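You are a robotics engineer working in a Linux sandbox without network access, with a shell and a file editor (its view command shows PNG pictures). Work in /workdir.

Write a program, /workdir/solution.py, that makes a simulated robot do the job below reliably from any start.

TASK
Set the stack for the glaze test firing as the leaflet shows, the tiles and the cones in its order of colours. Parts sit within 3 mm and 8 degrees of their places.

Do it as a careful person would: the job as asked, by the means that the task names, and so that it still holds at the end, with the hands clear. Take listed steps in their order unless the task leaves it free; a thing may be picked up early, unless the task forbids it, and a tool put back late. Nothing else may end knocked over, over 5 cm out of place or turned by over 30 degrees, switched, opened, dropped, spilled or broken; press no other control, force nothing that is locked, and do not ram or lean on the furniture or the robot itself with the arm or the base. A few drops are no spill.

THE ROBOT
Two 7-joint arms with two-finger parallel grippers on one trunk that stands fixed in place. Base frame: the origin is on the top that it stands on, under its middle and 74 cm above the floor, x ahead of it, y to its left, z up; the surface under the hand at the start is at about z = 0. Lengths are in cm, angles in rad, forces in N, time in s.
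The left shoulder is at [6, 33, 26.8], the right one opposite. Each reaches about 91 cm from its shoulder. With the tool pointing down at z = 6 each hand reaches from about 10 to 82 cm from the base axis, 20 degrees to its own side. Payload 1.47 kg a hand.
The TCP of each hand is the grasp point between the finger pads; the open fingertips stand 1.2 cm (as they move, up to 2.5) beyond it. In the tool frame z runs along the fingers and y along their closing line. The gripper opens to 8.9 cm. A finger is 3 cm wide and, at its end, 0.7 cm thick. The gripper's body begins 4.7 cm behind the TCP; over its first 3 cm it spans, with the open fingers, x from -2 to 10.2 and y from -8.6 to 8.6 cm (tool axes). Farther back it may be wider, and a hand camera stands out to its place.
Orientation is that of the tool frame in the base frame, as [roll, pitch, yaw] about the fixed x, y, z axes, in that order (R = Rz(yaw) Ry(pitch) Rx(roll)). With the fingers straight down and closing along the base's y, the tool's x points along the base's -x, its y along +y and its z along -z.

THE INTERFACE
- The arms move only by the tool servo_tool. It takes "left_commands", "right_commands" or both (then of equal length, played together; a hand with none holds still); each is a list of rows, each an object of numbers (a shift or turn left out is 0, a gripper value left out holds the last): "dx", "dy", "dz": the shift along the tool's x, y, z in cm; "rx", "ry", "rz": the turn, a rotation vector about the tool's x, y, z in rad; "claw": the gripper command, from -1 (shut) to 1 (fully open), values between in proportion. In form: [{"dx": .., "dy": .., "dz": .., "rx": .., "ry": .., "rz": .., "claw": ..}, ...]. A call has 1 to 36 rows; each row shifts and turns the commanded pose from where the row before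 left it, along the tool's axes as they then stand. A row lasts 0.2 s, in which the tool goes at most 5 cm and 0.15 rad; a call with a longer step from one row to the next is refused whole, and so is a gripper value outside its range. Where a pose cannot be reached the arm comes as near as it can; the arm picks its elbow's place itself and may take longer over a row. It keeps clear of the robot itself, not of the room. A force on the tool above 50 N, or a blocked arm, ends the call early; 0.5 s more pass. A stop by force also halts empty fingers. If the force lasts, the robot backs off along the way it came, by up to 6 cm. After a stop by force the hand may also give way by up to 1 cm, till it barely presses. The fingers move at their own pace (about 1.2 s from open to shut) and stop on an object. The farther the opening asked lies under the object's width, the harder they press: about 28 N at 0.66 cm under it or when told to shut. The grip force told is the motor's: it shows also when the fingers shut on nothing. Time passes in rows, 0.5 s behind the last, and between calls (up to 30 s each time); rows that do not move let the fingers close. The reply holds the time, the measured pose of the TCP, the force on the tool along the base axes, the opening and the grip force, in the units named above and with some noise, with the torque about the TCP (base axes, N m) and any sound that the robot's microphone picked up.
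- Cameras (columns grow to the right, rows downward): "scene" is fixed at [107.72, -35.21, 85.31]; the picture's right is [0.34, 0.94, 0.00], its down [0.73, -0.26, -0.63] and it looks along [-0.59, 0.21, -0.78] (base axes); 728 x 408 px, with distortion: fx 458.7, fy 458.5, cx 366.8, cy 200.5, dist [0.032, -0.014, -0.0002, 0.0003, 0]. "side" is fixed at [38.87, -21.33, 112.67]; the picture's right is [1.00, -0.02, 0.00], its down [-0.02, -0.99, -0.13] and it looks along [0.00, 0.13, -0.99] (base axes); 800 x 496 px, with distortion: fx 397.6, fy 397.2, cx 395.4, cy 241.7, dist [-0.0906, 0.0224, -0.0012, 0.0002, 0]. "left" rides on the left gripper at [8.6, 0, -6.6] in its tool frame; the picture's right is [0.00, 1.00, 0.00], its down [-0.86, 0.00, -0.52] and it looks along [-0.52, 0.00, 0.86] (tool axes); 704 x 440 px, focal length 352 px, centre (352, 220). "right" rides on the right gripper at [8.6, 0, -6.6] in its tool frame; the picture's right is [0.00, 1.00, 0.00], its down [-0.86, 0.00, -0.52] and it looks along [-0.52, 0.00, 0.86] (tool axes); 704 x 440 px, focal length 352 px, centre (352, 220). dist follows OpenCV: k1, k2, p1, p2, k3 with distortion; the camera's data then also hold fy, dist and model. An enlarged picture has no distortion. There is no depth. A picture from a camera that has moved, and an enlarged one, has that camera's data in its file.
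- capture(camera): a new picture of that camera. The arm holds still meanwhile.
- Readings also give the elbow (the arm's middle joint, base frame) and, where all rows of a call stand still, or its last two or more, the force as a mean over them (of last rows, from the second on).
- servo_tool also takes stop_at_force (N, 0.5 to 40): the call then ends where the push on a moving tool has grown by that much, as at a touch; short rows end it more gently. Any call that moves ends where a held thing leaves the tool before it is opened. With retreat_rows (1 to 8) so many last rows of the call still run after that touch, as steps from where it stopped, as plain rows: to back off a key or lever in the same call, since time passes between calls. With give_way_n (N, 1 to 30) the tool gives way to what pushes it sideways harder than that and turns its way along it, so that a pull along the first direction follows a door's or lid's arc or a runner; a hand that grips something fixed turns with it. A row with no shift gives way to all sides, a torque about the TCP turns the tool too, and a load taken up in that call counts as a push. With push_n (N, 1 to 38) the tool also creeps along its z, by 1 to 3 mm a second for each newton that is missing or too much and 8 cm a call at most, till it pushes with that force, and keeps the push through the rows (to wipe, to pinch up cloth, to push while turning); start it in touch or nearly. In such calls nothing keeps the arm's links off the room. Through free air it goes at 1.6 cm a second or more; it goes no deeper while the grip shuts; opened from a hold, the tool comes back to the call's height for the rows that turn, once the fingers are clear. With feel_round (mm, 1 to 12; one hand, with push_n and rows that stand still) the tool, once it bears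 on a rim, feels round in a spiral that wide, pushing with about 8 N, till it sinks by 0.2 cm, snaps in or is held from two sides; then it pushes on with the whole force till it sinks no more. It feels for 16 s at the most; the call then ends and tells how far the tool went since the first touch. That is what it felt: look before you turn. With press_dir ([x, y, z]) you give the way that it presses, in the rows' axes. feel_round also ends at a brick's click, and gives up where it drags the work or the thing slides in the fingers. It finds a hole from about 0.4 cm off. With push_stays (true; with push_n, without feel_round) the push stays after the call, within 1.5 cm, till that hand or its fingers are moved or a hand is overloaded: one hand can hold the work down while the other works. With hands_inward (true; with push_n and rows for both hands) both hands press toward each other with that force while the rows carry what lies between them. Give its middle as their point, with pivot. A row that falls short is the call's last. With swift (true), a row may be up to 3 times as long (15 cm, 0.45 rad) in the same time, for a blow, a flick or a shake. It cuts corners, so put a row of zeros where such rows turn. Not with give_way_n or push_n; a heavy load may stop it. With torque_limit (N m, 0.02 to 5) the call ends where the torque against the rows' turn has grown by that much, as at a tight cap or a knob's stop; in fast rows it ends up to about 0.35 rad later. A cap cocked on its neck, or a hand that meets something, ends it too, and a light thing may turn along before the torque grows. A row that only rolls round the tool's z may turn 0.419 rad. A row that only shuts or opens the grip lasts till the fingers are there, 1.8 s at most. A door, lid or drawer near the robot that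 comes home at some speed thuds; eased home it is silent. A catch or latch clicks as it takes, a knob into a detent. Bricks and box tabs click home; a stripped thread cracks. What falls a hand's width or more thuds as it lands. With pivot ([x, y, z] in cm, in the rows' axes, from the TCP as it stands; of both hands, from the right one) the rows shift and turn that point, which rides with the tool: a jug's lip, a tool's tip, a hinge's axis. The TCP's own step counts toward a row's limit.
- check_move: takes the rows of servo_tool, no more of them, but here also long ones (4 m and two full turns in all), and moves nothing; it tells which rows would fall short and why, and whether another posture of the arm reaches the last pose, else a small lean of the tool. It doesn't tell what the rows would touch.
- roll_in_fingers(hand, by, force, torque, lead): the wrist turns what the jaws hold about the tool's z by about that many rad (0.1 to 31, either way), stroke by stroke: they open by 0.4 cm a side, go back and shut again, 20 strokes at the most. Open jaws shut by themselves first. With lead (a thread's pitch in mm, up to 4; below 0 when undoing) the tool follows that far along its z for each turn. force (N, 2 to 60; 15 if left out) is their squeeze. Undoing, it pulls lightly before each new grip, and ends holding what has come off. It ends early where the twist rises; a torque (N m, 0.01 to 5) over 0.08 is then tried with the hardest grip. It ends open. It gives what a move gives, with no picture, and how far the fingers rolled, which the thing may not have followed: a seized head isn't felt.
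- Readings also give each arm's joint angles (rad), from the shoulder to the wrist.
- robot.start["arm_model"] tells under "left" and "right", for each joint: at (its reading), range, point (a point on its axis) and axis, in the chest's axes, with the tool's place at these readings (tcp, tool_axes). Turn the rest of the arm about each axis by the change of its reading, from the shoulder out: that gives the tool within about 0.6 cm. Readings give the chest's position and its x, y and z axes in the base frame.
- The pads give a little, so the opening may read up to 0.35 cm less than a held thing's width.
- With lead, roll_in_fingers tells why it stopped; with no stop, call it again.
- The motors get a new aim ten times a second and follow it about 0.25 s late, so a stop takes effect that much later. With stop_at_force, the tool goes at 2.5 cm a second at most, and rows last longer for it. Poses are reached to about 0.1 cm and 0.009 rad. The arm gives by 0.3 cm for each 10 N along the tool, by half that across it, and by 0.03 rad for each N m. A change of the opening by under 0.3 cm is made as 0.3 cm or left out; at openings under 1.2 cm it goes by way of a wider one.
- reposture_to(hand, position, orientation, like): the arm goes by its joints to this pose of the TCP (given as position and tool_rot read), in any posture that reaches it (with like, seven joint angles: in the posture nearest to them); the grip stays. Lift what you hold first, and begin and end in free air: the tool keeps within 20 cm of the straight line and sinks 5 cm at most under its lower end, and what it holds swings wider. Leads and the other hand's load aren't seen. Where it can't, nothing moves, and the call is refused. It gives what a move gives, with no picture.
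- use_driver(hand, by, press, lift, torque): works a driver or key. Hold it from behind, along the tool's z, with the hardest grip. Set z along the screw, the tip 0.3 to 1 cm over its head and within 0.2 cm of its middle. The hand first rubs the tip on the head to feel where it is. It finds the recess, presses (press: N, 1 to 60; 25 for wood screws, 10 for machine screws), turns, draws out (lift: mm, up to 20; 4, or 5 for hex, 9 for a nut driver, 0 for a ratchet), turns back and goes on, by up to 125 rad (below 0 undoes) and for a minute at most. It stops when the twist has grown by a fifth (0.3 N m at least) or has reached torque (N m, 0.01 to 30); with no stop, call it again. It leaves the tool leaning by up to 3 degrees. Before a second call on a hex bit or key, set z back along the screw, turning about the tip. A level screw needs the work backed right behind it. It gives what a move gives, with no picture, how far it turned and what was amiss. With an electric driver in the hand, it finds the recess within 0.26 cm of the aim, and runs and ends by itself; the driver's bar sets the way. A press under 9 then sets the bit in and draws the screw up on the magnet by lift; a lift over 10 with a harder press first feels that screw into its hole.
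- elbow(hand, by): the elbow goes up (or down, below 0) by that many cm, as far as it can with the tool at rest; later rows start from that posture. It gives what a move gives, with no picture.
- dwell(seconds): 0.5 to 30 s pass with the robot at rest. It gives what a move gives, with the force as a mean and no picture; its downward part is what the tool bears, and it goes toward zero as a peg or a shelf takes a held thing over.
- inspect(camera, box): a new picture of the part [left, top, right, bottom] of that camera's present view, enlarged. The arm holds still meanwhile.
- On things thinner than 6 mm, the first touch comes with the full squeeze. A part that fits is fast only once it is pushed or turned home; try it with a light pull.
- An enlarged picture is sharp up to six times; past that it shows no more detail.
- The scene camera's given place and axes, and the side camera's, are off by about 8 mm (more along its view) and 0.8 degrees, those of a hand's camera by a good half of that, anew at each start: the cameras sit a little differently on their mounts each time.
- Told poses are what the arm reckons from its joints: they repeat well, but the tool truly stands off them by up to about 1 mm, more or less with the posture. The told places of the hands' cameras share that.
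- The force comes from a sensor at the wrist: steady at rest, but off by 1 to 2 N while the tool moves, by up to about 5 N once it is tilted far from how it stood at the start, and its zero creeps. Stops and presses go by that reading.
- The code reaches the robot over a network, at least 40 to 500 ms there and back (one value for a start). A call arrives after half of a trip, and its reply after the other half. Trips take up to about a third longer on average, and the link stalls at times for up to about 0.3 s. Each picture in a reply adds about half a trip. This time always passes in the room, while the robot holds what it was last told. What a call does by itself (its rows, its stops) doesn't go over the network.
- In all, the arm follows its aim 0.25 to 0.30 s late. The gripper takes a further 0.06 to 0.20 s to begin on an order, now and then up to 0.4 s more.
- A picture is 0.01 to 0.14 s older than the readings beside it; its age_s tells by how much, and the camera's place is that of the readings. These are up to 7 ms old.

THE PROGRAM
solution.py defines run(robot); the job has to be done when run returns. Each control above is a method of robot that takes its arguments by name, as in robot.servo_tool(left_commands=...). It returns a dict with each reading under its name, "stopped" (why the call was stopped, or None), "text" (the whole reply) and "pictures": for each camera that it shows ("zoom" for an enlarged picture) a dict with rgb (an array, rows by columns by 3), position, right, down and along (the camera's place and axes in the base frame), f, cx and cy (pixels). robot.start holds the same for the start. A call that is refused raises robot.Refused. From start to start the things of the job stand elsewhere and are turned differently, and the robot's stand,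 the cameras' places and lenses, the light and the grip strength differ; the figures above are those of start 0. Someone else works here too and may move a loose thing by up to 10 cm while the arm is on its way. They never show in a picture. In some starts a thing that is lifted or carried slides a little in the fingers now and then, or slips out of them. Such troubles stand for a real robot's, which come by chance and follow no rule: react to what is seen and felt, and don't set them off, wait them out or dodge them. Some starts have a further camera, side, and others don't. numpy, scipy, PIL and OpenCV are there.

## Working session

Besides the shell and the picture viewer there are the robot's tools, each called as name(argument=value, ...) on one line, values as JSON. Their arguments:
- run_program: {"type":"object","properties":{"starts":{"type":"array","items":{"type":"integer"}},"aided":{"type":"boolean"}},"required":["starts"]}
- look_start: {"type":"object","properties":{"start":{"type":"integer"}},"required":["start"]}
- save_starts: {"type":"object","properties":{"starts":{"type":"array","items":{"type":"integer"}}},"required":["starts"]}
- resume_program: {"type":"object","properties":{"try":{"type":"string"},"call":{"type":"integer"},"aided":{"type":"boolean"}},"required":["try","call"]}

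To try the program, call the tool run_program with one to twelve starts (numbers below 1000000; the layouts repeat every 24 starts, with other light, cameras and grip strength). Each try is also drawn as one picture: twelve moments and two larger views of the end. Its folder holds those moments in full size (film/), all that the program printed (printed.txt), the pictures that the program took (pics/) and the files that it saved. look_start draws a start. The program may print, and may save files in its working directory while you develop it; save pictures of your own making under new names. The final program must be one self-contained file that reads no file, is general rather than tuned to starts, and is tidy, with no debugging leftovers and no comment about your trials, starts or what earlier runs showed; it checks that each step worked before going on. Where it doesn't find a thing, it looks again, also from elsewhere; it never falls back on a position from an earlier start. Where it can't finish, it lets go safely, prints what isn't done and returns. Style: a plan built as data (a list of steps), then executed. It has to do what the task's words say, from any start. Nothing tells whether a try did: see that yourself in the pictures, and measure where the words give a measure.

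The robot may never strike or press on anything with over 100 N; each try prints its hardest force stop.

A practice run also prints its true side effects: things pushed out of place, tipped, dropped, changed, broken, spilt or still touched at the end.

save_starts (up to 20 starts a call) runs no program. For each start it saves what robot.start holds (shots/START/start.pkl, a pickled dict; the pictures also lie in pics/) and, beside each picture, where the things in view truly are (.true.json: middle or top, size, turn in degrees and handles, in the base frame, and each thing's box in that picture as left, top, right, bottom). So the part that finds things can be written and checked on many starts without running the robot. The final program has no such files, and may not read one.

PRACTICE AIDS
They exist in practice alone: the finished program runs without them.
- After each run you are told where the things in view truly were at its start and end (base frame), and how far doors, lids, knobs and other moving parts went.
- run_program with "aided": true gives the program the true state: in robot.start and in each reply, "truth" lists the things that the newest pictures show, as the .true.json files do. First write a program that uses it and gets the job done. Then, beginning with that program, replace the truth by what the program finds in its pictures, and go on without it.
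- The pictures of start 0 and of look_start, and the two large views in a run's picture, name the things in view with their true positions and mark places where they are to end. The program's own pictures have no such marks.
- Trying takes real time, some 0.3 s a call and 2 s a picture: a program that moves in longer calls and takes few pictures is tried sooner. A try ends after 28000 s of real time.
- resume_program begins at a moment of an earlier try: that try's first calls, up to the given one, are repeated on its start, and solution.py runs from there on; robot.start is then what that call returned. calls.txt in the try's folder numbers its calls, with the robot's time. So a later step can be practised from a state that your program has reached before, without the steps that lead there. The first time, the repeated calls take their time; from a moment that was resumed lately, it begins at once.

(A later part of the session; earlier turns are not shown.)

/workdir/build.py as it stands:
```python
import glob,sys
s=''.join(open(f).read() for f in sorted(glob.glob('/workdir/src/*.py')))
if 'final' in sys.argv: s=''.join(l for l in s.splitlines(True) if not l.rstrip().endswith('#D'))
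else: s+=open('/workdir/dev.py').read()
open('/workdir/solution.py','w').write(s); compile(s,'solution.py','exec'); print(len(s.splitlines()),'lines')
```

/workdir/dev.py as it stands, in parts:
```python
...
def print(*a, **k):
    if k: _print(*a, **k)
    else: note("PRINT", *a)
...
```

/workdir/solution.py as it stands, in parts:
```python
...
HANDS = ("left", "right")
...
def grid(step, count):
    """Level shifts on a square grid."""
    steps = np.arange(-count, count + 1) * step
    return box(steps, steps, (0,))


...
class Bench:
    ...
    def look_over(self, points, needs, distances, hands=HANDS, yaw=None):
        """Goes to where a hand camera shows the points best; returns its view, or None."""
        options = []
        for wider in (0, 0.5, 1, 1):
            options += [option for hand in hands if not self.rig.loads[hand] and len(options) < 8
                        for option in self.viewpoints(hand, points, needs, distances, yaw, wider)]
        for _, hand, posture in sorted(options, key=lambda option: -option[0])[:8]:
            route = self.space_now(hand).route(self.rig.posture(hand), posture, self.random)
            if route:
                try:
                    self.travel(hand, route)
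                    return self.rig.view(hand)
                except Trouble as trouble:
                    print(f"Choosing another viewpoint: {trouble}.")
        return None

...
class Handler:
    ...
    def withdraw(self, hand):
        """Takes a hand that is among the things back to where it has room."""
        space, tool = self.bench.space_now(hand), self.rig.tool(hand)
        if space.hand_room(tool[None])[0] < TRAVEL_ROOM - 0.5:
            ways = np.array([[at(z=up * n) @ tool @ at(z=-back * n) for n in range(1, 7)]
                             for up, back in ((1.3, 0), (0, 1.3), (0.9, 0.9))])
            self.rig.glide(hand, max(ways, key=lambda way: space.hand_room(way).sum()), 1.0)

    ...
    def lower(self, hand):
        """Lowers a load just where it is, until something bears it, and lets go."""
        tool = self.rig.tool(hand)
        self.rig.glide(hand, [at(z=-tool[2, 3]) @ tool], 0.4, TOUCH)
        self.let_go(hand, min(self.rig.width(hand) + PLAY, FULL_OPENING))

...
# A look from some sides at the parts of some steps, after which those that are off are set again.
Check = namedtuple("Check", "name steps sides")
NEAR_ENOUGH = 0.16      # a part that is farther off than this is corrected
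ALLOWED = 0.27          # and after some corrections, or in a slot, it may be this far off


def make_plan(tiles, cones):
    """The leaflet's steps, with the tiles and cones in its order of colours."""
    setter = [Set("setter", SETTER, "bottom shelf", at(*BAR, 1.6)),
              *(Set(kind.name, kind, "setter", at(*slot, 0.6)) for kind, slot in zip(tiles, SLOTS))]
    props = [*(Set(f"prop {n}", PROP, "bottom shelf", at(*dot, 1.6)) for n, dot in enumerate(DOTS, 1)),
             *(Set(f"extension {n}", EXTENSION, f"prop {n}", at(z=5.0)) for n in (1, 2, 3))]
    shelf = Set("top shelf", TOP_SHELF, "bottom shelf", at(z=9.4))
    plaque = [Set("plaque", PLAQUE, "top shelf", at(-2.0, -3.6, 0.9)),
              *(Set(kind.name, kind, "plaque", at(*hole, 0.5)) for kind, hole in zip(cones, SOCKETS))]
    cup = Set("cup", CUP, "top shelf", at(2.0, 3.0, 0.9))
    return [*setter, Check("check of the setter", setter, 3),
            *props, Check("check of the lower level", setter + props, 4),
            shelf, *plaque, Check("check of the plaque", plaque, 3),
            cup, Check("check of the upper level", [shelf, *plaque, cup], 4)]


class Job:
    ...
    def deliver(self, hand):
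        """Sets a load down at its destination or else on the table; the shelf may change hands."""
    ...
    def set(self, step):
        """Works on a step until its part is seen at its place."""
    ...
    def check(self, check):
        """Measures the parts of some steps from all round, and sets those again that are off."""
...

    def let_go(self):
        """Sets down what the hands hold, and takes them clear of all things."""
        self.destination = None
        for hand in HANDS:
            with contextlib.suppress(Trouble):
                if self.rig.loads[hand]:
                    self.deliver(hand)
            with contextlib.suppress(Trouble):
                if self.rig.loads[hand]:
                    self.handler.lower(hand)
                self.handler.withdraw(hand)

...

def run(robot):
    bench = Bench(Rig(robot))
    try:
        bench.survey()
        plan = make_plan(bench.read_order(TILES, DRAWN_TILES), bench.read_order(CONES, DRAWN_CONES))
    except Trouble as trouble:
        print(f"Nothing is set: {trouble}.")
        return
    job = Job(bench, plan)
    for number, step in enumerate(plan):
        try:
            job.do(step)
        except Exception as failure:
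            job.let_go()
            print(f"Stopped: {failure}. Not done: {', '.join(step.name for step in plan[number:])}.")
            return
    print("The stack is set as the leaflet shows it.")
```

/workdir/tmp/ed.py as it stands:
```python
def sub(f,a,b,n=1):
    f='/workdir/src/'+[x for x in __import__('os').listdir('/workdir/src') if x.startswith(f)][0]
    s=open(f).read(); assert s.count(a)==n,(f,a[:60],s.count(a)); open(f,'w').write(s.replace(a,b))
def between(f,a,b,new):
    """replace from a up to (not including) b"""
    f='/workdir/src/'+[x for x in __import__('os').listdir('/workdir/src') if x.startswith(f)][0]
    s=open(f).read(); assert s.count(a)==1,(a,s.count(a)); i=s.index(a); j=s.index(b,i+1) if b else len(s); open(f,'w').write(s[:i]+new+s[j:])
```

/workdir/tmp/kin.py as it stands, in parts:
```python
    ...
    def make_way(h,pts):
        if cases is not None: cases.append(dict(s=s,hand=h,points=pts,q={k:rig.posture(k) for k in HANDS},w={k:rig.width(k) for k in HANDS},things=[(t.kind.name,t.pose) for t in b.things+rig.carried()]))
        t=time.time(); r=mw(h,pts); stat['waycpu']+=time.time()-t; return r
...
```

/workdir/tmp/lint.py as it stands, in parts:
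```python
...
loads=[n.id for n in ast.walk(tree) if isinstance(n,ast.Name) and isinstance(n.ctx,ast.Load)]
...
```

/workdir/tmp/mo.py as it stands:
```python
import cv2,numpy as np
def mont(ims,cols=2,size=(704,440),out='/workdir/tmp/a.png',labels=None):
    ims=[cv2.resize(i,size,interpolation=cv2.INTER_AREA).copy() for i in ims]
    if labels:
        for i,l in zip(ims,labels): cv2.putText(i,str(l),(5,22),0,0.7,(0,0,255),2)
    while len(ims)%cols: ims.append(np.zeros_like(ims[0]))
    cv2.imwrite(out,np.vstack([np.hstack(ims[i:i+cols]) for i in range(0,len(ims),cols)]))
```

```bash
cd /workdir/tmp && python - <<'E'
from ed import *
sub('99','''Check = namedtuple("Check", "name steps sides")
''','''Check = namedtuple("Check", "name steps sides")
# Both hands go well away from the stack.
Leave = namedtuple("Leave", "name")
''')
sub('99','''            cup, Check("check of the upper level", [shelf, *plaque, cup], 4)]
''','''            cup, Check("check of the upper level", [shelf, *plaque, cup], 4),
            Leave("taking the hands clear")]
''')
between('99','    def let_go(self):','def run(robot):','''    def leave(self):
        for hand in HANDS:
            self.handler.withdraw(hand)
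            self.bench.make_way(hand, self.shelf.middle + grid(12, 1) + (0, 0, 15))

    def let_go(self):
        """Sets down what the hands hold, and takes them clear of all things, as far as can be."""
        self.destination = None
        for hand in HANDS:
            with contextlib.suppress(Exception):
                if self.rig.loads[hand]:
                    self.deliver(hand)
            with contextlib.suppress(Exception):
                if self.rig.loads[hand]:
                    self.handler.lower(hand)
        with contextlib.suppress(Exception):
            self.leave()

    def do(self, step):
        if isinstance(step, Set):
            self.set(step)
        elif isinstance(step, Check):
            self.check(step)
        else:
            self.leave()


''')
sub('99','''    except Trouble as trouble:
        print(f"Nothing is set: {trouble}.")
''','''    except Exception as failure:
        print(f"Nothing is set: {failure}.")
''')
sub('99','''    def leave(self):
        for hand in HANDS:
            self.handler.withdraw(hand)
            self.bench''','''    def leave(self):
        """Takes both hands out from among the things, and then well away from the stack."""
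        for hand in HANDS:
            self.handler.withdraw(hand)
        for hand in HANDS:
            self.bench''')
E
cd .. && python build.py final && python tmp/lint.py && tail -55 solution.py && sed -n 1,40p tmp/kin.py
```

```text
2752 lines
unused globals ['_', 'run']
stored only set()
long []
2753 lines
        things = [self.parts[step.name] for step in check.steps]
        bases = dict.fromkeys([self.shelf, self.parts[check.steps[0].base]])
        supports = self.handler.gauge.look_round([*bases, *things], check.sides)
        for step, thing in zip(check.steps, things):
            if doubtful(supports[thing]):
                self.recover(Lost(thing, "is not seen at its place"))
        for step in check.steps:
            self.set(step)

    def leave(self):
        """Takes both hands out from among the things, and then well away from the stack."""
        for hand in HANDS:
            self.handler.withdraw(hand)
        for hand in HANDS:
            self.bench.make_way(hand, self.shelf.middle + grid(12, 1) + (0, 0, 15))

    def let_go(self):
        """Sets down what the hands hold, and takes them clear of all things, as far as can be."""
        self.destination = None
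        for hand in HANDS:
                if self.rig.loads[hand]:
                    self.deliver(hand)
                if self.rig.loads[hand]:
                    self.handler.lower(hand)
            self.leave()

    def do(self, step):
        if isinstance(step, Set):
            self.set(step)
        elif isinstance(step, Check):
            self.check(step)
        else:
            self.leave()


def run(robot):
    bench = Bench(Rig(robot))
    try:
        bench.survey()
        plan = make_plan(bench.read_order(TILES, DRAWN_TILES), bench.read_order(CONES, DRAWN_CONES))
    except Exception as failure:
        print(f"Nothing is set: {failure}.")
        return
    job = Job(bench, plan)
    for number, step in enumerate(plan):
        try:
            job.do(step)
        except Exception as failure:
            job.let_go()
            print(f"Stopped: {failure}. Not done: {', '.join(step.name for step in plan[number:])}.")
            return
    print("The stack is set as the leaflet shows it.")
"""Whole job, kinematics only: prints arm-arm gaps at stations and troubles."""
from lib import *
import lib,os
QUIET=True
lib.note=lambda *a: None if QUIET else print(*a)
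def setq(rig,h,q):
    rig.readings[h+'_joint angles']=q*rig.arms[h].sign; rig.tools[h]=rig.aims[h]=rig.arms[h].tool(q)
def gaps(rig,h,Q):
    a,o=rig.arms[h],rig.arms[other_hand(h)]
    return (length(a.spheres(np.array(Q))[0][:,:,None]-o.spheres(rig.posture(other_hand(h))[None])[0][0])-a.radii[:,None]-o.radii).min()
def simulate(s,seed=0,cases=None):
    b=layout(s); rig=b.rig; b.random=np.random.default_rng(seed); log=[]; stat=dict(moves=0,time=0.,ways=0,waycpu=0.)
    def swing(h,q):
        g=gaps(rig,h,np.linspace(rig.posture(h),q,8))
        if g<1.5: log.append(f'swing gap {g:.1f}')
        stat['moves']+=1; stat['time']+=1.2+np.abs(q-rig.posture(h)).max()/0.85
        setq(rig,h,q)
    rig.swing=rig.slew=swing
    rig.view=lambda *a: copy.copy(b.first_views['left'])
    def jaws(h,w): rig.readings[h+'_width']=w
    rig.jaws=jaws
    mw=b.make_way
    def make_way(h,pts):
        if cases is not None: cases.append(dict(s=s,hand=h,points=pts,q={k:rig.posture(k) for k in HANDS},w={k:rig.width(k) for k in HANDS},things=[(t.kind.name,t.pose) for t in b.things+rig.carried()]))
        t=time.time(); r=mw(h,pts); stat['waycpu']+=time.time()-t; return r
    b.make_way=make_way
    plan=make_plan([TILES[c] for c in('blue','green','red')],[CONES[c] for c in('yellow','pink','grey')])
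    job=Job(b,plan); H=job.handler
    def at_station(h,st,what):
        g=gaps(rig,h,[st.posture,st.empty_posture,st.loaded_posture])
        if g<4: log.append(f'{what} gap {g:.1f}')
    def look_round(things,sides):
        yaws = yaw_of(things[0].pose) + np.pi / 4 + np.arange(sides) * 2 * np.pi / sides
        n=len(list(filter(None,(b.look_at(things,(24,36),yaw=y) for y in yaws))))
        if n<2: log.append(f'{n} of {sides} views of {things[-1].kind.name}')
        return {t:Support(1.,100) for t in things}
    H.gauge.look_round=look_round; H.gauge.measure=lambda *a: Support(1.,100)
    def pick(th,leg):
        jaws(leg.hand,leg.station.opening); b.go(leg); at_station(leg.hand,leg.station,'pick '+th.kind.name)
        setq(rig,leg.hand,leg.station.loaded_posture); jaws(leg.hand,leg.station.grip.width)
```

```bash
cd /workdir && cp solution.py tmp/final_v1.py
md5sum solution.py
```

```text
08a7e23f51aa58f9bf84c6301914b15d  solution.py
```

run_program(starts=[132,133,134,135,136,137,138,139,140,141,142,143], aided=false)

```text
start 132: the program ran to its end; ended at 960 s after 427 calls; force stops 0; side effects: none; picture: runs/030_start132/film.png
truly, at the start (base frame, cm): marked bottom shelf middle [35.2, 0.0, 0.8], turned 89.0 degrees; spigot prop middle [30.7, 38.7, 3.0], turned -128.0 degrees; prop extension middle [14.0, -4.4, 1.4], turned -172.0 degrees; spigot prop middle [19.5, 32.6, 3.0], turned -14.0 degrees; prop extension middle [24.8, 50.4, 1.4], turned 109.0 degrees; spigot prop middle [55.9, 35.0, 3.0], turned 66.0 degrees; prop extension middle [22.4, 9.0, 1.4], turned -84.0 degrees; slotted tile setter middle [19.6, 16.5, 1.0], turned -178.0 degrees; blue trial tile middle [42.9, 23.6, 3.6], turned -83.0 degrees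; green trial tile middle [43.6, 17.9, 3.6], turned -83.0 degrees; red trial tile middle [42.2, 29.4, 3.6], turned -83.0 degrees; thin top shelf middle [36.9, -25.3, 3.3], turned -100.0 degrees; cone plaque middle [26.3, -51.6, 0.8], turned -176.0 degrees; yellow witness cone middle [12.0, -40.7, 3.0], turned 111.0 degrees; pink witness cone middle [10.7, -11.6, 3.0], turned -151.0 degrees; grey witness cone middle [21.7, -12.8, 3.0], turned 6.0 degrees
truly, at the end (base frame, cm): marked bottom shelf middle [35.2, 0.0, 0.8], turned 89.0 degrees; spigot prop middle [41.6, 8.2, 4.6], turned -114.0 degrees; prop extension middle [41.2, -8.3, 8.0], turned 157.0 degrees; spigot prop middle [29.0, 0.2, 4.6], turned 45.0 degrees; prop extension middle [41.5, 8.2, 8.0], turned 108.0 degrees; spigot prop middle [41.2, -8.4, 4.6], turned -10.0 degrees; prop extension middle [29.0, 0.1, 8.0], turned -115.0 degrees; slotted tile setter middle [35.3, 0.0, 2.6], turned -91.0 degrees; blue trial tile middle [35.3, -4.9, 5.2], turned -91.0 degrees; green trial tile middle [35.3, 0.0, 5.2], turned -91.0 degrees; red trial tile middle [35.4, 4.9, 5.2], turned -91.0 degrees; thin top shelf middle [35.2, 0.1, 9.9], turned -91.0 degrees; cone plaque middle [38.7, -1.9, 11.1], turned 88.0 degrees; yellow witness cone middle [38.6, -5.2, 13.9], turned 89.0 degrees; pink witness cone middle [38.7, -1.9, 13.9], turned 89.0 degrees; grey witness cone middle [38.8, 1.3, 13.9], turned 88.0 degrees
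The stack is set as the leaflet shows it.

start 133: the program ran to its end; ended at 816 s after 420 calls; force stops 0; side effects: none; picture: runs/030_start133/film.png
truly, at the start (base frame, cm): marked bottom shelf middle [45.9, 3.8, 0.8], turned 90.0 degrees; spigot prop middle [55.7, -18.6, 3.0], turned 21.0 degrees; prop extension middle [21.3, 6.0, 1.4], turned 44.0 degrees; spigot prop middle [29.9, -18.1, 3.0], turned -158.0 degrees; prop extension middle [3.8, -7.6, 1.4], turned -103.0 degrees; spigot prop middle [13.1, -10.6, 3.0], turned 24.0 degrees; prop extension middle [19.9, -4.0, 1.4], turned -162.0 degrees; slotted tile setter middle [30.0, 11.7, 1.0], turned 77.0 degrees; blue trial tile middle [15.1, 16.3, 3.6], turned 0.0 degrees; green trial tile middle [20.9, 16.3, 3.6], turned 0.0 degrees; red trial tile middle [9.3, 16.3, 3.6], turned 0.0 degrees; thin top shelf middle [68.0, 5.7, 3.3], turned -6.0 degrees; cone plaque middle [42.2, -14.0, 0.8], turned 9.0 degrees; yellow witness cone middle [66.4, -25.2, 3.0], turned 68.0 degrees; pink witness cone middle [63.3, -19.9, 3.0], turned 81.0 degrees; grey witness cone middle [84.0, 3.5, 3.0], turned 14.0 degrees
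truly, at the end (base frame, cm): marked bottom shelf middle [45.9, 3.8, 0.8], turned 90.0 degrees; spigot prop middle [52.1, -4.4, 4.6], turned 37.0 degrees; prop extension middle [39.8, 3.8, 8.0], turned 30.0 degrees; spigot prop middle [39.7, 3.8, 4.6], turned -122.0 degrees; prop extension middle [52.1, 12.3, 8.0], turned 152.0 degrees; spigot prop middle [52.1, 12.3, 4.6], turned -111.0 degrees; prop extension middle [52.1, -4.4, 8.0], turned 151.0 degrees; slotted tile setter middle [46.0, 3.9, 2.6], turned 91.0 degrees; blue trial tile middle [46.1, -1.0, 5.2], turned 91.0 degrees; green trial tile middle [46.1, 3.9, 5.2], turned 91.0 degrees; red trial tile middle [45.9, 8.9, 5.2], turned 91.0 degrees; thin top shelf middle [46.0, 3.8, 9.9], turned 90.0 degrees; cone plaque middle [49.5, 1.8, 11.1], turned 90.0 degrees; yellow witness cone middle [49.5, -1.3, 13.9], turned 90.0 degrees; pink witness cone middle [49.5, 1.8, 13.9], turned 91.0 degrees; grey witness cone middle [49.9, 5.2, 13.9], turned -30.0 degrees
The stack is set as the leaflet shows it.

start 134: the program ran to its end; ended at 683 s after 277 calls; force stops 0; side effects: none; picture: runs/030_start134/film.png
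truly, at the start (base frame, cm): marked bottom shelf middle [57.7, -7.7, 0.8], turned -77.0 degrees; spigot prop middle [41.4, -11.3, 3.0], turned 109.0 degrees; prop extension middle [51.5, 15.6, 1.4], turned -152.0 degrees; spigot prop middle [30.1, 6.2, 3.0], turned 90.0 degrees; prop extension middle [35.2, 22.1, 1.4], turned -67.0 degrees; spigot prop middle [21.3, -9.7, 3.0], turned -119.0 degrees; prop extension middle [26.9, -0.6, 1.4], turned 74.0 degrees; slotted tile setter middle [19.7, 22.7, 1.0], turned 106.0 degrees; blue trial tile middle [35.5, 14.5, 3.6], turned 0.0 degrees; green trial tile middle [41.3, 14.5, 3.6], turned 0.0 degrees; red trial tile middle [29.7, 14.5, 3.6], turned 0.0 degrees; thin top shelf middle [88.9, 7.9, 3.3], turned -5.0 degrees; cone plaque middle [61.3, 16.0, 0.8], turned 143.0 degrees; yellow witness cone middle [86.1, -19.4, 3.0], turned 56.0 degrees; pink witness cone middle [71.3, -21.2, 3.0], turned -90.0 degrees; grey witness cone middle [72.3, 5.4, 3.0], turned -118.0 degrees
truly, at the end (base frame, cm): marked bottom shelf middle [57.7, -7.7, 0.8], turned -77.0 degrees; spigot prop middle [63.6, -6.5, 4.6], turned 107.0 degrees; prop extension middle [51.5, 15.6, 1.4], turned -152.0 degrees; spigot prop middle [39.9, -28.0, 1.5], turned 92.0 degrees; prop extension middle [35.2, 22.1, 1.4], turned -67.0 degrees; spigot prop middle [21.3, -9.7, 3.0], turned -119.0 degrees; prop extension middle [26.9, -0.6, 1.4], turned 74.0 degrees; slotted tile setter middle [57.5, -7.7, 2.6], turned -78.0 degrees; blue trial tile middle [56.4, -3.0, 5.2], turned -77.0 degrees; green trial tile middle [57.5, -7.8, 5.2], turned -78.0 degrees; red trial tile middle [58.5, -12.6, 5.2], turned -78.0 degrees; thin top shelf middle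 [88.9, 7.9, 3.3], turned -5.0 degrees; cone plaque middle [61.3, 16.0, 0.8], turned 143.0 degrees; yellow witness cone middle [86.1, -19.4, 3.0], turned 56.0 degrees; pink witness cone middle [71.3, -21.2, 3.0], turned -90.0 degrees; grey witness cone middle [72.3, 5.4, 3.0], turned -118.0 degrees
prop 2: the right hand was stopped: stopped in row 9 (right hand): the held thing left the tool; the commanded pose is now the measured one.
The prop has slipped out of the fingers.
Stopped: the prop 2 could not be set. Not done: prop 2, prop 3, extension 1, extension 2, extension 3, check of the lower level, top shelf, plaque, yellow cone, pink cone, grey cone, check of the plaque, cup, check of the upper level, taking the hands clear.

start 135: the program ran to its end; ended at 847 s after 456 calls; force stops 0; side effects: none; picture: runs/030_start135/film.png
truly, at the start (base frame, cm): marked bottom shelf middle [33.8, 1.4, 0.8], turned 178.0 degrees; spigot prop middle [24.1, 16.0, 3.0], turned 129.0 degrees; prop extension middle [32.8, 48.7, 1.4], turned -155.0 degrees; spigot prop middle [30.7, 29.8, 3.0], turned 96.0 degrees; prop extension middle [15.5, 9.1, 1.4], turned -113.0 degrees; spigot prop middle [23.8, 31.0, 3.0], turned 85.0 degrees; prop extension middle [56.0, 19.7, 1.4], turned -158.0 degrees; slotted tile setter middle [37.6, 25.9, 1.0], turned -84.0 degrees; blue trial tile middle [45.7, 22.4, 3.6], turned -95.0 degrees; green trial tile middle [45.2, 16.6, 3.6], turned -95.0 degrees; red trial tile middle [46.2, 28.1, 3.6], turned -95.0 degrees; thin top shelf middle [35.4, -22.5, 3.3], turned -93.0 degrees; cone plaque middle [5.9, -14.3, 0.8], turned 128.0 degrees; yellow witness cone middle [16.1, -39.1, 3.0], turned 69.0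 degrees; pink witness cone middle [18.1, -24.5, 3.0], turned -123.0 degrees; grey witness cone middle [24.4, -46.4, 3.0], turned -92.0 degrees
truly, at the end (base frame, cm): marked bottom shelf middle [33.8, 1.4, 0.8], turned 178.0 degrees; spigot prop middle [33.6, -4.7, 4.6], turned 128.0 degrees; prop extension middle [25.7, 7.8, 8.0], turned 173.0 degrees; spigot prop middle [42.3, 7.4, 4.6], turned 80.0 degrees; prop extension middle [33.6, -4.7, 8.0], turned -99.0 degrees; spigot prop middle [25.7, 7.8, 4.6], turned 113.0 degrees; prop extension middle [42.3, 7.4, 8.0], turned -160.0 degrees; slotted tile setter middle [33.8, 1.6, 2.6], turned -2.0 degrees; blue trial tile middle [38.7, 1.5, 5.2], turned 178.0 degrees; green trial tile middle [33.8, 1.7, 5.2], turned 178.0 degrees; red trial tile middle [28.8, 1.8, 5.2], turned 179.0 degrees; thin top shelf middle [33.8, 1.3, 9.9], turned 178.0 degrees; cone plaque middle [35.8, 5.0, 11.1], turned 178.0 degrees; yellow witness cone middle [38.9, 5.3, 13.9], turned 59.0 degrees; pink witness cone middle [35.9, 5.0, 13.9], turned 178.0 degrees; grey witness cone middle [32.8, 5.5, 13.9], turned -62.0 degrees
cup: the left arm was stopped: stopped (left hand): the held thing left the tool; the commanded pose is now the measured one.
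The cup has slipped out of the fingers.
The stack is set as the leaflet shows it.

start 136: the program ran to its end; ended at 922 s after 466 calls; force stops 0; side effects: none; picture: runs/030_start136/film.png
truly, at the start (base frame, cm): marked bottom shelf middle [60.8, -0.6, 0.8], turned 1.0 degrees; spigot prop middle [40.5, -9.7, 3.0], turned -176.0 degrees; prop extension middle [55.5, -13.9, 1.4], turned 100.0 degrees; spigot prop middle [25.6, -15.2, 3.0], turned 11.0 degrees; prop extension middle [50.1, -19.9, 1.4], turned -56.0 degrees; spigot prop middle [20.6, 3.2, 3.0], turned -139.0 degrees; prop extension middle [42.6, -17.0, 1.4], turned -126.0 degrees; slotted tile setter middle [40.6, -3.3, 1.0], turned 1.0 degrees; blue trial tile middle [40.0, 13.6, 3.6], turned 2.0 degrees; green trial tile middle [45.8, 13.8, 3.6], turned 2.0 degrees; red trial tile middle [34.2, 13.3, 3.6], turned 2.0 degrees; thin top shelf middle [88.0, 4.8, 3.3], turned 1.0 degrees; cone plaque middle [65.3, 12.5, 0.8], turned 6.0 degrees; yellow witness cone middle [76.3, -20.4, 3.0], turned -41.0 degrees; pink witness cone middle [89.1, -16.9, 3.0], turned 52.0 degrees; grey witness cone middle [56.5, -20.7, 3.0], turned 91.0 degrees
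truly, at the end (base frame, cm): marked bottom shelf middle [60.8, -0.6, 0.8], turned 1.0 degrees; spigot prop middle [60.8, 5.6, 4.6], turned -160.0 degrees; prop extension middle [60.8, 5.6, 8.0], turned 131.0 degrees; spigot prop middle [52.8, -6.9, 4.6], turned 57.0 degrees; prop extension middle [52.8, -6.9, 8.0], turned -25.0 degrees; spigot prop middle [69.3, -6.6, 4.6], turned 138.0 degrees; prop extension middle [69.3, -6.6, 8.0], turned -65.0 degrees; slotted tile setter middle [60.8, -0.7, 2.6], turned 1.0 degrees; blue trial tile middle [55.9, -0.9, 5.2], turned 1.0 degrees; green trial tile middle [60.8, -0.8, 5.2], turned 1.0 degrees; red trial tile middle [65.7, -0.7, 5.2], turned 0.0 degrees; thin top shelf middle [60.9, -0.5, 9.9], turned 1.0 degrees; cone plaque middle [59.0, -4.2, 11.1], turned 2.0 degrees; yellow witness cone middle [55.7, -4.4, 13.9], turned 2.0 degrees; pink witness cone middle [58.7, -4.6, 13.9], turned 122.0 degrees; grey witness cone middle [62.0, -4.6, 13.9], turned 122.0 degrees
The stack is set as the leaflet shows it.

start 137: the program ran to its end; ended at 828 s after 462 calls; force stops 0; side effects: none; picture: runs/030_start137/film.png
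truly, at the start (base frame, cm): marked bottom shelf middle [34.2, -3.4, 0.8], turned -175.0 degrees; spigot prop middle [15.6, -14.0, 3.0], turned -15.0 degrees; prop extension middle [51.3, 35.6, 1.4], turned 160.0 degrees; spigot prop middle [20.1, 19.7, 3.0], turned -105.0 degrees; prop extension middle [19.4, 11.5, 1.4], turned -112.0 degrees; spigot prop middle [26.6, 40.5, 3.0], turned -160.0 degrees; prop extension middle [31.3, 29.8, 1.4], turned 91.0 degrees; slotted tile setter middle [38.1, 20.3, 1.0], turned -77.0 degrees; blue trial tile middle [46.3, 17.9, 3.6], turned -86.0 degrees; green trial tile middle [46.7, 12.1, 3.6], turned -86.0 degrees; red trial tile middle [45.9, 23.7, 3.6], turned -86.0 degrees; thin top shelf middle [37.5, -31.5, 3.3], turned -90.0 degrees; cone plaque middle [32.8, -52.3, 0.8], turned -156.0 degrees; yellow witness cone middle [4.8, -17.1, 3.0], turned 105.0 degrees; pink witness cone middle [32.7, -16.6, 3.0], turned 106.0 degrees; grey witness cone middle [22.4, -21.5, 3.0], turned -174.0 degrees
truly, at the end (base frame, cm): marked bottom shelf middle [34.2, -3.4, 0.8], turned -175.0 degrees; spigot prop middle [34.8, -9.5, 4.6], turned -70.0 degrees; prop extension middle [25.5, 2.0, 8.0], turned 136.0 degrees; spigot prop middle [41.9, 3.5, 4.6], turned -59.0 degrees; prop extension middle [34.7, -9.5, 8.0], turned 170.0 degrees; spigot prop middle [25.4, 2.0, 4.6], turned -127.0 degrees; prop extension middle [41.9, 3.5, 8.0], turned 66.0 degrees; slotted tile setter middle [34.2, -3.2, 2.6], turned -174.0 degrees; blue trial tile middle [39.0, -2.8, 5.2], turned -175.0 degrees; green trial tile middle [34.2, -3.2, 5.2], turned -175.0 degrees; red trial tile middle [29.3, -3.7, 5.2], turned -175.0 degrees;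 thin top shelf middle [34.2, -3.3, 9.9], turned -175.0 degrees; cone plaque middle [35.7, 0.4, 11.1], turned -173.0 degrees; yellow witness cone middle [39.0, 1.2, 13.9], turned -53.0 degrees; pink witness cone middle [35.6, 0.4, 13.9], turned -173.0 degrees; grey witness cone middle [32.5, 0.1, 13.9], turned -173.0 degrees
prop 3: the left hand was stopped: stopped in row 8 (left hand): the held thing left the tool; the commanded pose is now the measured one.
The prop has slipped out of the fingers.
The stack is set as the leaflet shows it.

start 138: the program ran to its end; ended at 1004 s after 484 calls; force stops 0; side effects: none; picture: runs/030_start138/film.png
truly, at the start (base frame, cm): marked bottom shelf middle [52.8, 4.2, 0.8], turned 4.0 degrees; spigot prop middle [34.8, -19.4, 3.0], turned 56.0 degrees; prop extension middle [9.3, 9.8, 1.4], turned -153.0 degrees; spigot prop middle [7.7, -8.4, 3.0], turned -153.0 degrees; prop extension middle [19.1, -4.0, 1.4], turned -46.0 degrees; spigot prop middle [25.2, 25.1, 3.0], turned 56.0 degrees; prop extension middle [16.1, -16.9, 1.4], turned 13.0 degrees; slotted tile setter middle [26.0, 4.7, 1.0], turned 18.0 degrees; blue trial tile middle [26.4, 13.6, 3.6], turned -7.0 degrees; green trial tile middle [32.2, 12.8, 3.6], turned -7.0 degrees; red trial tile middle [20.7, 14.3, 3.6], turned -7.0 degrees; thin top shelf middle [77.5, 9.1, 3.3], turned -4.0 degrees; cone plaque middle [67.6, -18.8, 0.8], turned -46.0 degrees; yellow witness cone middle [71.5, -30.0, 3.0], turned -175.0 degrees; pink witness cone middle [88.4, -14.0, 3.0], turned 161.0 degrees; grey witness cone middle [72.6, -7.5, 3.0], turned 35.0 degrees
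truly, at the end (base frame, cm): marked bottom shelf middle [52.8, 4.2, 0.8], turned 4.0 degrees; spigot prop middle [45.1, -2.5, 4.6], turned 91.0 degrees; prop extension middle [61.6, -1.3, 8.0], turned 79.0 degrees; spigot prop middle [61.6, -1.4, 4.6], turned -29.0 degrees; prop extension middle [52.4, 10.4, 8.0], turned -102.0 degrees; spigot prop middle [52.4, 10.4, 4.6], turned -1.0 degrees; prop extension middle [45.1, -2.5, 8.0], turned -72.0 degrees; slotted tile setter middle [52.9, 4.0, 2.6], turned 4.0 degrees; blue trial tile middle [48.1, 3.6, 5.2], turned 4.0 degrees; green trial tile middle [52.9, 4.0, 5.2], turned 4.0 degrees; red trial tile middle [57.8, 4.4, 5.2], turned 4.0 degrees; thin top shelf middle [52.9, 4.2, 9.9], turned 4.0 degrees; cone plaque middle [51.2, 0.6, 11.1], turned 5.0 degrees; yellow witness cone middle [48.3, -0.1, 13.9], turned -115.0 degrees; pink witness cone middle [51.1, 0.5, 13.9], turned 5.0 degrees; grey witness cone middle [54.4, 0.8, 13.9], turned 6.0 degrees
The stack is set as the leaflet shows it.

start 139: the program ran to its end; ended at 1028 s after 531 calls; force stops 0; side effects: none; picture: runs/030_start139/film.png
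truly, at the start (base frame, cm): marked bottom shelf middle [49.2, 7.3, 0.8], turned 0.0 degrees; spigot prop middle [30.9, 0.6, 3.0], turned 104.0 degrees; prop extension middle [17.1, -2.8, 1.4], turned -8.0 degrees; spigot prop middle [22.3, 31.7, 3.0], turned -6.0 degrees; prop extension middle [2.7, -11.4, 1.4], turned 179.0 degrees; spigot prop middle [17.5, -8.0, 3.0], turned 79.0 degrees; prop extension middle [28.2, 22.9, 1.4], turned 76.0 degrees; slotted tile setter middle [17.0, 5.5, 1.0], turned 162.0 degrees; blue trial tile middle [24.5, 15.3, 3.6], turned -1.0 degrees; green trial tile middle [30.3, 15.2, 3.6], turned -1.0 degrees; red trial tile middle [18.7, 15.5, 3.6], turned -1.0 degrees; thin top shelf middle [79.1, 7.1, 3.3], turned -17.0 degrees; cone plaque middle [64.4, -25.0, 0.8], turned -57.0 degrees; yellow witness cone middle [64.6, -3.8, 3.0], turned -92.0 degrees; pink witness cone middle [53.3, -19.1, 3.0], turned -173.0 degrees; grey witness cone middle [68.8, -12.8, 3.0], turned 81.0 degrees
truly, at the end (base frame, cm): marked bottom shelf middle [49.2, 7.3, 0.8], turned 0.0 degrees; spigot prop middle [49.2, 13.6, 4.6], turned 89.0 degrees; prop extension middle [40.9, 1.1, 8.0], turned -53.0 degrees; spigot prop middle [57.5, 1.0, 4.6], turned -21.0 degrees; prop extension middle [57.5, 1.0, 8.0], turned 28.0 degrees; spigot prop middle [40.9, 1.1, 4.6], turned 109.0 degrees; prop extension middle [49.2, 13.6, 8.0], turned 60.0 degrees; slotted tile setter middle [49.2, 7.0, 2.6], turned 180.0 degrees; blue trial tile middle [44.3, 7.0, 5.2], turned -1.0 degrees; green trial tile middle [49.2, 7.0, 5.2], turned 0.0 degrees; red trial tile middle [54.1, 7.0, 5.2], turned 0.0 degrees; thin top shelf middle [49.3, 7.2, 9.9],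 turned 180.0 degrees; cone plaque middle [47.3, 3.5, 11.1], turned 0.0 degrees; yellow witness cone middle [44.1, 3.5, 13.9], turned 0.0 degrees; pink witness cone middle [47.5, 3.1, 13.9], turned -120.0 degrees; grey witness cone middle [50.4, 3.1, 13.9], turned 120.0 degrees
setter: the right arm would have no room.
setter: the right arm would have no room.
The stack is set as the leaflet shows it.

start 140: the program ran to its end; ended at 949 s after 486 calls; force stops 0; side effects: none; picture: runs/030_start140/film.png
truly, at the start (base frame, cm): marked bottom shelf middle [30.4, 9.0, 0.8], turned -92.0 degrees; spigot prop middle [14.2, -0.2, 3.0], turned -168.0 degrees; prop extension middle [39.3, 48.7, 1.4], turned 17.0 degrees; spigot prop middle [46.2, 2.2, 3.0], turned -50.0 degrees; prop extension middle [43.9, 32.6, 1.4], turned 0.0 degrees; spigot prop middle [13.4, 43.0, 3.0], turned 40.0 degrees; prop extension middle [17.2, 30.8, 1.4], turned -172.0 degrees; slotted tile setter middle [26.3, 49.3, 1.0], turned -61.0 degrees; blue trial tile middle [36.7, 33.4, 3.6], turned -85.0 degrees; green trial tile middle [37.2, 27.7, 3.6], turned -85.0 degrees; red trial tile middle [36.2, 39.2, 3.6], turned -85.0 degrees; thin top shelf middle [38.6, -22.4, 3.3], turned -87.0 degrees; cone plaque middle [37.7, -38.2, 0.8], turned 161.0 degrees; yellow witness cone middle [22.9, -43.4, 3.0], turned 117.0 degrees; pink witness cone middle [32.3, -5.0, 3.0], turned 13.0 degrees; grey witness cone middle [18.2, -23.4, 3.0], turned 96.0 degrees
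truly, at the end (base frame, cm): marked bottom shelf middle [30.4, 9.0, 0.8], turned -92.0 degrees; spigot prop middle [24.6, 17.6, 4.6], turned -141.0 degrees; prop extension middle [24.0, 1.0, 8.0], turned -60.0 degrees; spigot prop middle [36.6, 8.8, 4.6], turned -37.0 degrees; prop extension middle [36.6, 8.8, 8.0], turned -32.0 degrees; spigot prop middle [23.9, 1.0, 4.6], turned -54.0 degrees; prop extension middle [24.7, 17.6, 8.0], turned -159.0 degrees; slotted tile setter middle [30.2, 9.0, 2.6], turned -92.0 degrees; blue trial tile middle [30.4, 13.9, 5.2], turned -92.0 degrees; green trial tile middle [30.1, 9.1, 5.2], turned -92.0 degrees; red trial tile middle [30.0, 4.2, 5.2], turned -92.0 degrees; thin top shelf middle [30.4, 9.0, 9.9], turned -93.0 degrees; cone plaque middle [26.9, 11.1, 11.1], turned -93.0 degrees; yellow witness cone middle [26.7, 14.1, 13.9], turned 147.0 degrees; pink witness cone middle [26.6, 11.4, 13.9], turned 27.0 degrees; grey witness cone middle [26.4, 7.7, 13.9], turned 147.0 degrees
prop 2: the prop is not where it was.
The stack is set as the leaflet shows it.

start 141: the program ran to its end; ended at 1031 s after 503 calls; force stops 0; side effects: none; picture: runs/030_start141/film.png
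truly, at the start (base frame, cm): marked bottom shelf middle [40.0, 0.5, 0.8], turned 0.0 degrees; spigot prop middle [39.5, -14.4, 3.0], turned 48.0 degrees; prop extension middle [14.8, -4.1, 1.4], turned 153.0 degrees; spigot prop middle [30.5, -25.0, 3.0], turned 52.0 degrees; prop extension middle [-3.9, -11.1, 1.4], turned 76.0 degrees; spigot prop middle [24.8, -0.7, 3.0], turned 13.0 degrees; prop extension middle [4.2, -8.4, 1.4], turned 138.0 degrees; slotted tile setter middle [2.3, -19.8, 1.0], turned 8.0 degrees; blue trial tile middle [14.2, 10.9, 3.6], turned 8.0 degrees; green trial tile middle [20.0, 11.7, 3.6], turned 8.0 degrees; red trial tile middle [8.5, 10.0, 3.6], turned 8.0 degrees; thin top shelf middle [67.8, 7.6, 3.3], turned -17.0 degrees; cone plaque middle [47.1, -27.2, 0.8], turned -75.0 degrees; yellow witness cone middle [34.9, -12.1, 3.0], turned -2.0 degrees; pink witness cone middle [49.7, 15.5, 3.0], turned 80.0 degrees; grey witness cone middle [82.6, 5.0, 3.0], turned -16.0 degrees
truly, at the end (base frame, cm): marked bottom shelf middle [40.0, 0.5, 0.8], turned 0.0 degrees; spigot prop middle [31.7, -5.7, 4.6], turned 63.0 degrees; prop extension middle [39.9, 6.7, 8.0], turned 108.0 degrees; spigot prop middle [48.3, -5.7, 4.6], turned 81.0 degrees; prop extension middle [48.2, -5.6, 8.0], turned -60.0 degrees; spigot prop middle [40.0, 6.8, 4.6], turned -18.0 degrees; prop extension middle [31.6, -5.7, 8.0], turned 78.0 degrees; slotted tile setter middle [40.0, 0.2, 2.6], turned 180.0 degrees; blue trial tile middle [35.1, 0.3, 5.2], turned 0.0 degrees; green trial tile middle [40.1, 0.2, 5.2], turned 0.0 degrees; red trial tile middle [45.0, 0.2, 5.2], turned 0.0 degrees; thin top shelf middle [40.0, 0.5, 9.9], turned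 0.0 degrees; cone plaque middle [38.0, -3.0, 11.1], turned -1.0 degrees; yellow witness cone middle [34.9, -3.0, 13.9], turned 0.0 degrees; pink witness cone middle [38.0, -2.9, 13.9], turned 0.0 degrees; grey witness cone middle [41.1, -3.1, 13.9], turned -1.0 degrees
top shelf: the left arm was stopped: stopped (left hand): the arm was blocked (forearm on something outside); the commanded pose is now the measured one.
top shelf: the left arm would have no room.
The stack is set as the leaflet shows it.

start 142: the program ran to its end; ended at 786 s after 413 calls; force stops 0; side effects: none; picture: runs/030_start142/film.png
truly, at the start (base frame, cm): marked bottom shelf middle [34.6, 9.4, 0.8], turned -93.0 degrees; spigot prop middle [20.9, 13.4, 3.0], turned 1.0 degrees; prop extension middle [16.2, 38.2, 1.4], turned 178.0 degrees; spigot prop middle [27.9, 32.4, 3.0], turned -149.0 degrees; prop extension middle [20.2, 22.3, 1.4], turned -74.0 degrees; spigot prop middle [33.2, 51.3, 3.0], turned 147.0 degrees; prop extension middle [41.1, 48.6, 1.4], turned 81.0 degrees; slotted tile setter middle [36.4, 33.0, 1.0], turned -110.0 degrees; blue trial tile middle [48.6, 32.5, 3.6], turned -92.0 degrees; green trial tile middle [48.4, 26.7, 3.6], turned -92.0 degrees; red trial tile middle [48.8, 38.3, 3.6], turned -92.0 degrees; thin top shelf middle [38.2, -16.6, 3.3], turned -105.0 degrees; cone plaque middle [46.9, -31.2, 0.8], turned 60.0 degrees; yellow witness cone middle [9.6, -20.2, 3.0], turned -45.0 degrees; pink witness cone middle [22.5, -1.0, 3.0], turned -84.0 degrees; grey witness cone middle [15.5, -9.2, 3.0], turned -54.0 degrees
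truly, at the end (base frame, cm): marked bottom shelf middle [34.6, 9.4, 0.8], turned -93.0 degrees; spigot prop middle [40.8, 9.0, 4.6], turned -18.0 degrees; prop extension middle [29.0, 18.0, 8.0], turned -155.0 degrees; spigot prop middle [28.9, 18.0, 4.6], turned -138.0 degrees; prop extension middle [40.7, 9.0, 8.0], turned 12.0 degrees; spigot prop middle [28.1, 1.5, 4.6], turned 100.0 degrees; prop extension middle [28.2, 1.5, 8.0], turned 18.0 degrees; slotted tile setter middle [34.4, 9.4, 2.6], turned -93.0 degrees; blue trial tile middle [34.7, 14.3, 5.2], turned -94.0 degrees; green trial tile middle [34.5, 9.4, 5.2], turned -94.0 degrees; red trial tile middle [34.1, 4.6, 5.2], turned -94.0 degrees; thin top shelf middle [34.6, 9.3, 9.9], turned -93.0 degrees; cone plaque middle [31.2, 11.6, 11.1], turned -94.0 degrees; yellow witness cone middle [31.4, 14.7, 13.9], turned -93.0 degrees; pink witness cone middle [30.7, 11.4, 13.9], turned 146.0 degrees; grey witness cone middle [31.0, 8.3, 13.9], turned -94.0 degrees
The stack is set as the leaflet shows it.

start 143: the program ran to its end; ended at 1150 s after 578 calls; force stops 0; side effects: none; picture: runs/030_start143/film.png
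truly, at the start (base frame, cm): marked bottom shelf middle [37.2, -21.0, 0.8], turned -46.0 degrees; spigot prop middle [19.0, -26.7, 3.0], turned 70.0 degrees; prop extension middle [9.1, -6.8, 1.4], turned -41.0 degrees; spigot prop middle [2.8, 12.5, 3.0], turned 108.0 degrees; prop extension middle [2.0, -12.0, 1.4], turned -118.0 degrees; spigot prop middle [15.6, -15.9, 3.0], turned -58.0 degrees; prop extension middle [29.8, 18.7, 1.4], turned 156.0 degrees; slotted tile setter middle [19.1, -6.4, 1.0], turned -42.0 degrees; blue trial tile middle [22.8, 0.9, 3.6], turned -57.0 degrees; green trial tile middle [25.9, -4.0, 3.6], turned -57.0 degrees; red trial tile middle [19.7, 5.8, 3.6], turned -57.0 degrees; thin top shelf middle [60.6, -35.3, 3.3], turned -43.0 degrees; cone plaque middle [72.1, -48.0, 0.8], turned 36.0 degrees; yellow witness cone middle [40.7, -39.6, 3.0], turned -75.0 degrees; pink witness cone middle [33.1, -34.7, 3.0], turned -46.0 degrees; grey witness cone middle [42.3, -55.7, 3.0], turned 29.0 degrees
truly, at the end (base frame, cm): marked bottom shelf middle [37.2, -21.0, 0.8], turned -46.0 degrees; spigot prop middle [41.7, -16.6, 4.6], turned -20.0 degrees; prop extension middle [41.7, -16.7, 8.0], turned -26.0 degrees; spigot prop middle [38.7, -31.3, 4.6], turned -163.0 degrees; prop extension middle [27.0, -19.5, 8.0], turned -134.0 degrees; spigot prop middle [27.0, -19.5, 4.6], turned -73.0 degrees; prop extension middle [38.7, -31.4, 8.0], turned 110.0 degrees; slotted tile setter middle [37.0, -21.2, 2.6], turned -46.0 degrees; blue trial tile middle [33.6, -17.6, 5.2], turned -45.0 degrees; red trial tile middle [40.5, -24.6, 5.2], turned -45.0 degrees; thin top shelf middle [37.4, -20.9, 9.9], turned -46.0 degrees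; cone plaque middle [33.4, -22.1, 11.1], turned -45.0 degrees; yellow witness cone middle [31.1, -19.8, 13.9], turned -46.0 degrees; pink witness cone middle [33.2, -22.5, 13.9], turned -165.0 degrees; grey witness cone middle [35.1, -24.4, 13.9], turned 75.0 degrees; trial cup middle [40.8, -20.3, 13.0], turned 6.0 degrees
The stack is set as the leaflet shows it.
```

```bash
cd /workdir && ls runs/030_start134 runs/030_start134/pics | tail -30 | tr '\n' ' '; sed -n '135,175p' runs/030_start134/calls.txt | cut -c1-200
```

```text
257_right.json 257_right.png 261_right.json 261_right.png 266_right.json 266_right.png 270_right.json 270_right.png 275_right.json 275_right.png 279_right.json 279_right.png 284_right.json 284_right.png 288_right.json 288_right.png 293_right.json 293_right.png 297_right.json 297_right.png 302_right.json 302_right.png 306_right.json 306_right.png 310_right.json 310_right.png 315_right.json 315_right.png 319_right.json 319_right.png 135 249.6 s capture
136 252.4 s servo_tool
137 254.4 s reposture_to
138 255.6 s reposture_to
139 255.7 s capture
140 257.8 s servo_tool
141 257.9 s capture
142 260.4 s servo_tool
143 261.6 s servo_tool
144 261.7 s capture
145 265.2 s servo_tool
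146 267.2 s reposture_to
147 267.3 s capture
148 271.6 s servo_tool
149 271.7 s capture
150 275.3 s servo_tool
151 276.1 s servo_tool
152 277.2 s servo_tool
153 280.0 s servo_tool
154 280.1 s capture
155 282.5 s servo_tool
156 283.9 s reposture_to
157 286.5 s reposture_to
158 286.5 s capture
159 289.2 s servo_tool
160 289.3 s capture
161 291.8 s servo_tool
162 293.2 s servo_tool
163 293.3 s capture
164 295.7 s servo_tool
165 296.5 s servo_tool
166 298.1 s servo_tool
167 301.0 s servo_tool
168 302.8 s reposture_to
169 302.8 s capture
170 304.6 s reposture_to
171 305.8 s reposture_to
172 305.8 s capture
173 307.6 s reposture_to
174 307.6 s capture
175 335.1 s servo_tool
```

View /workdir/runs/030_start134/film.png

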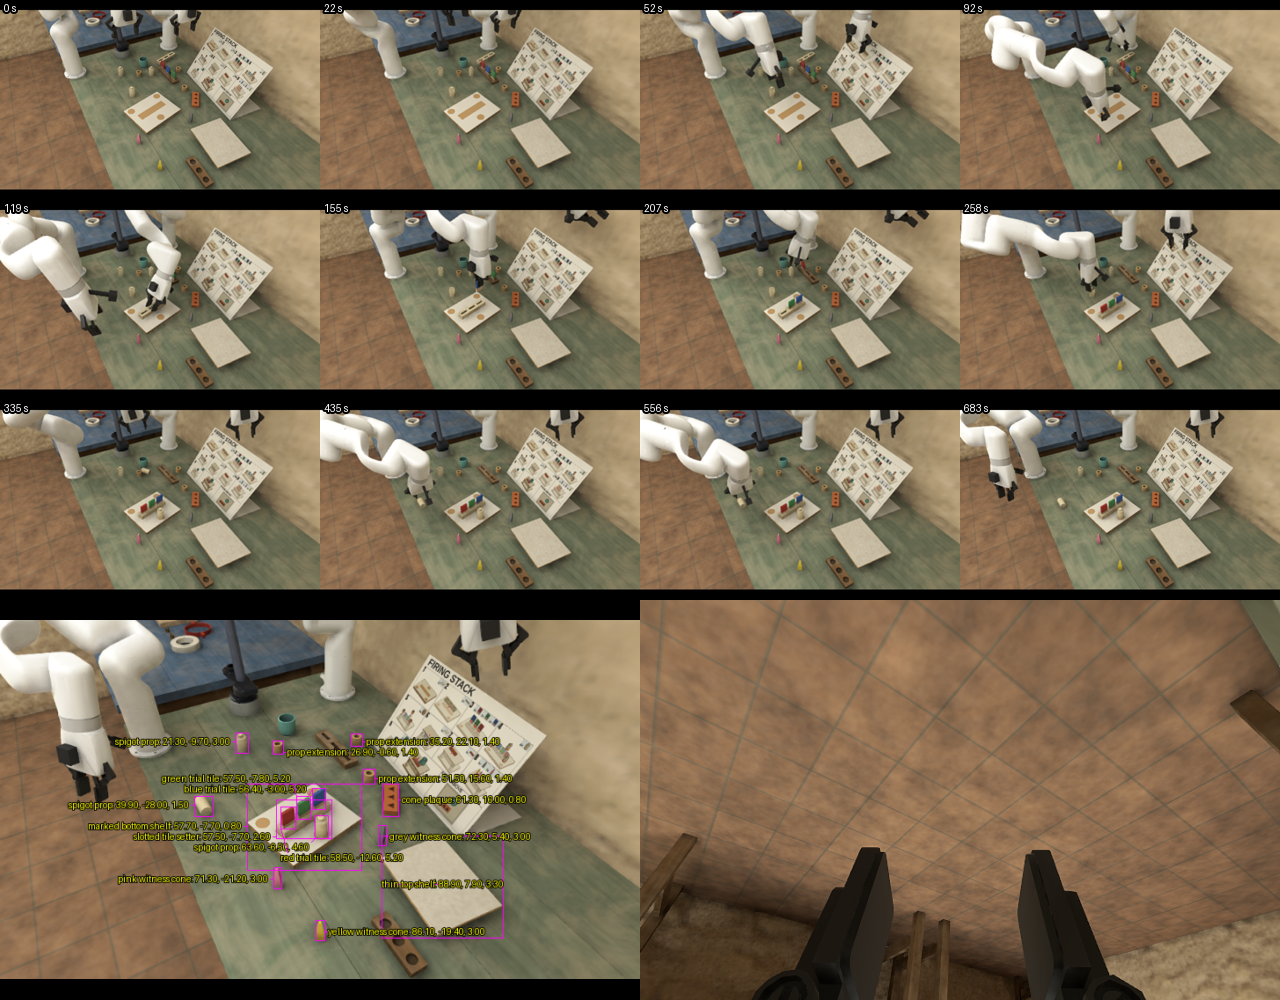

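```bash
cd /workdir && sed -n '175,215p' runs/030_start134/calls.txt | awk '{printf "%s %s %s | ",$1,$2,substr($4,1,5)}'; echo; ls runs/030_start134/pics/*.png | tail -34 | xargs -n1 basename | tr '\n' ' '; cat runs/030_start134/pics/257_right.json | head -c 700; cd tmp; python - <<'E'
import glob,cv2
from mo import mont
F=sorted(glob.glob('/workdir/runs/030_start134/pics/*.png'),key=lambda f:int(f.split('/')[-1].split('_')[0]))[-30:-12]
mont([cv2.imread(f) for f in F],3,(469,293),labels=[f.split('/')[-1] for f in F])
E
```

```text
175 335.1 servo | 176 339.9 repos | 177 339.9 captu | 178 342.0 servo | 179 342.0 captu | 180 344.5 servo | 181 346.3 servo | 182 346.3 captu | 183 349.8 servo | 184 351.6 repos | 185 351.7 captu | 186 355.9 servo | 187 355.9 captu | 188 359.0 servo | 189 359.8 servo | 190 361.0 servo | 191 363.8 servo | 192 363.8 captu | 193 377.2 servo | 194 381.9 repos | 195 382.0 captu | 196 383.1 servo | 197 388.0 servo | 198 392.1 repos | 199 392.1 captu | 200 393.4 servo | 201 405.8 servo | 202 409.9 repos | 203 409.9 captu | 204 411.2 servo | 205 416.8 servo | 206 420.8 repos | 207 420.9 captu | 208 422.1 servo | 209 435.1 servo | 210 439.1 repos | 211 439.2 captu | 212 440.4 servo | 213 445.9 servo | 214 449.9 repos | 215 450.0 captu | 
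184_right.png 189_right.png 191_right.png 194_right.png 201_right.png 204_right.png 206_right.png 210_right.png 212_right.png 215_right.png 218_right.png 221_right.png 226_right.png 230_right.png 234_right.png 239_right.png 243_right.png 248_right.png 252_right.png 257_right.png 261_right.png 266_right.png 270_right.png 275_right.png 279_right.png 284_right.png 288_right.png 293_right.png 297_right.png 302_right.png 306_right.png 310_right.png 315_right.png 319_right.png {"position": [25.18, -28.52, 14.57], "right": [-0.0298, 0.9995, -0.0011], "down": [0.5565, 0.0176, 0.8307], "along": [0.8303, 0.0242, -0.5568], "f": 352.1, "cx": 352.0, "cy": 220.0, "age_s": 0.035}
```

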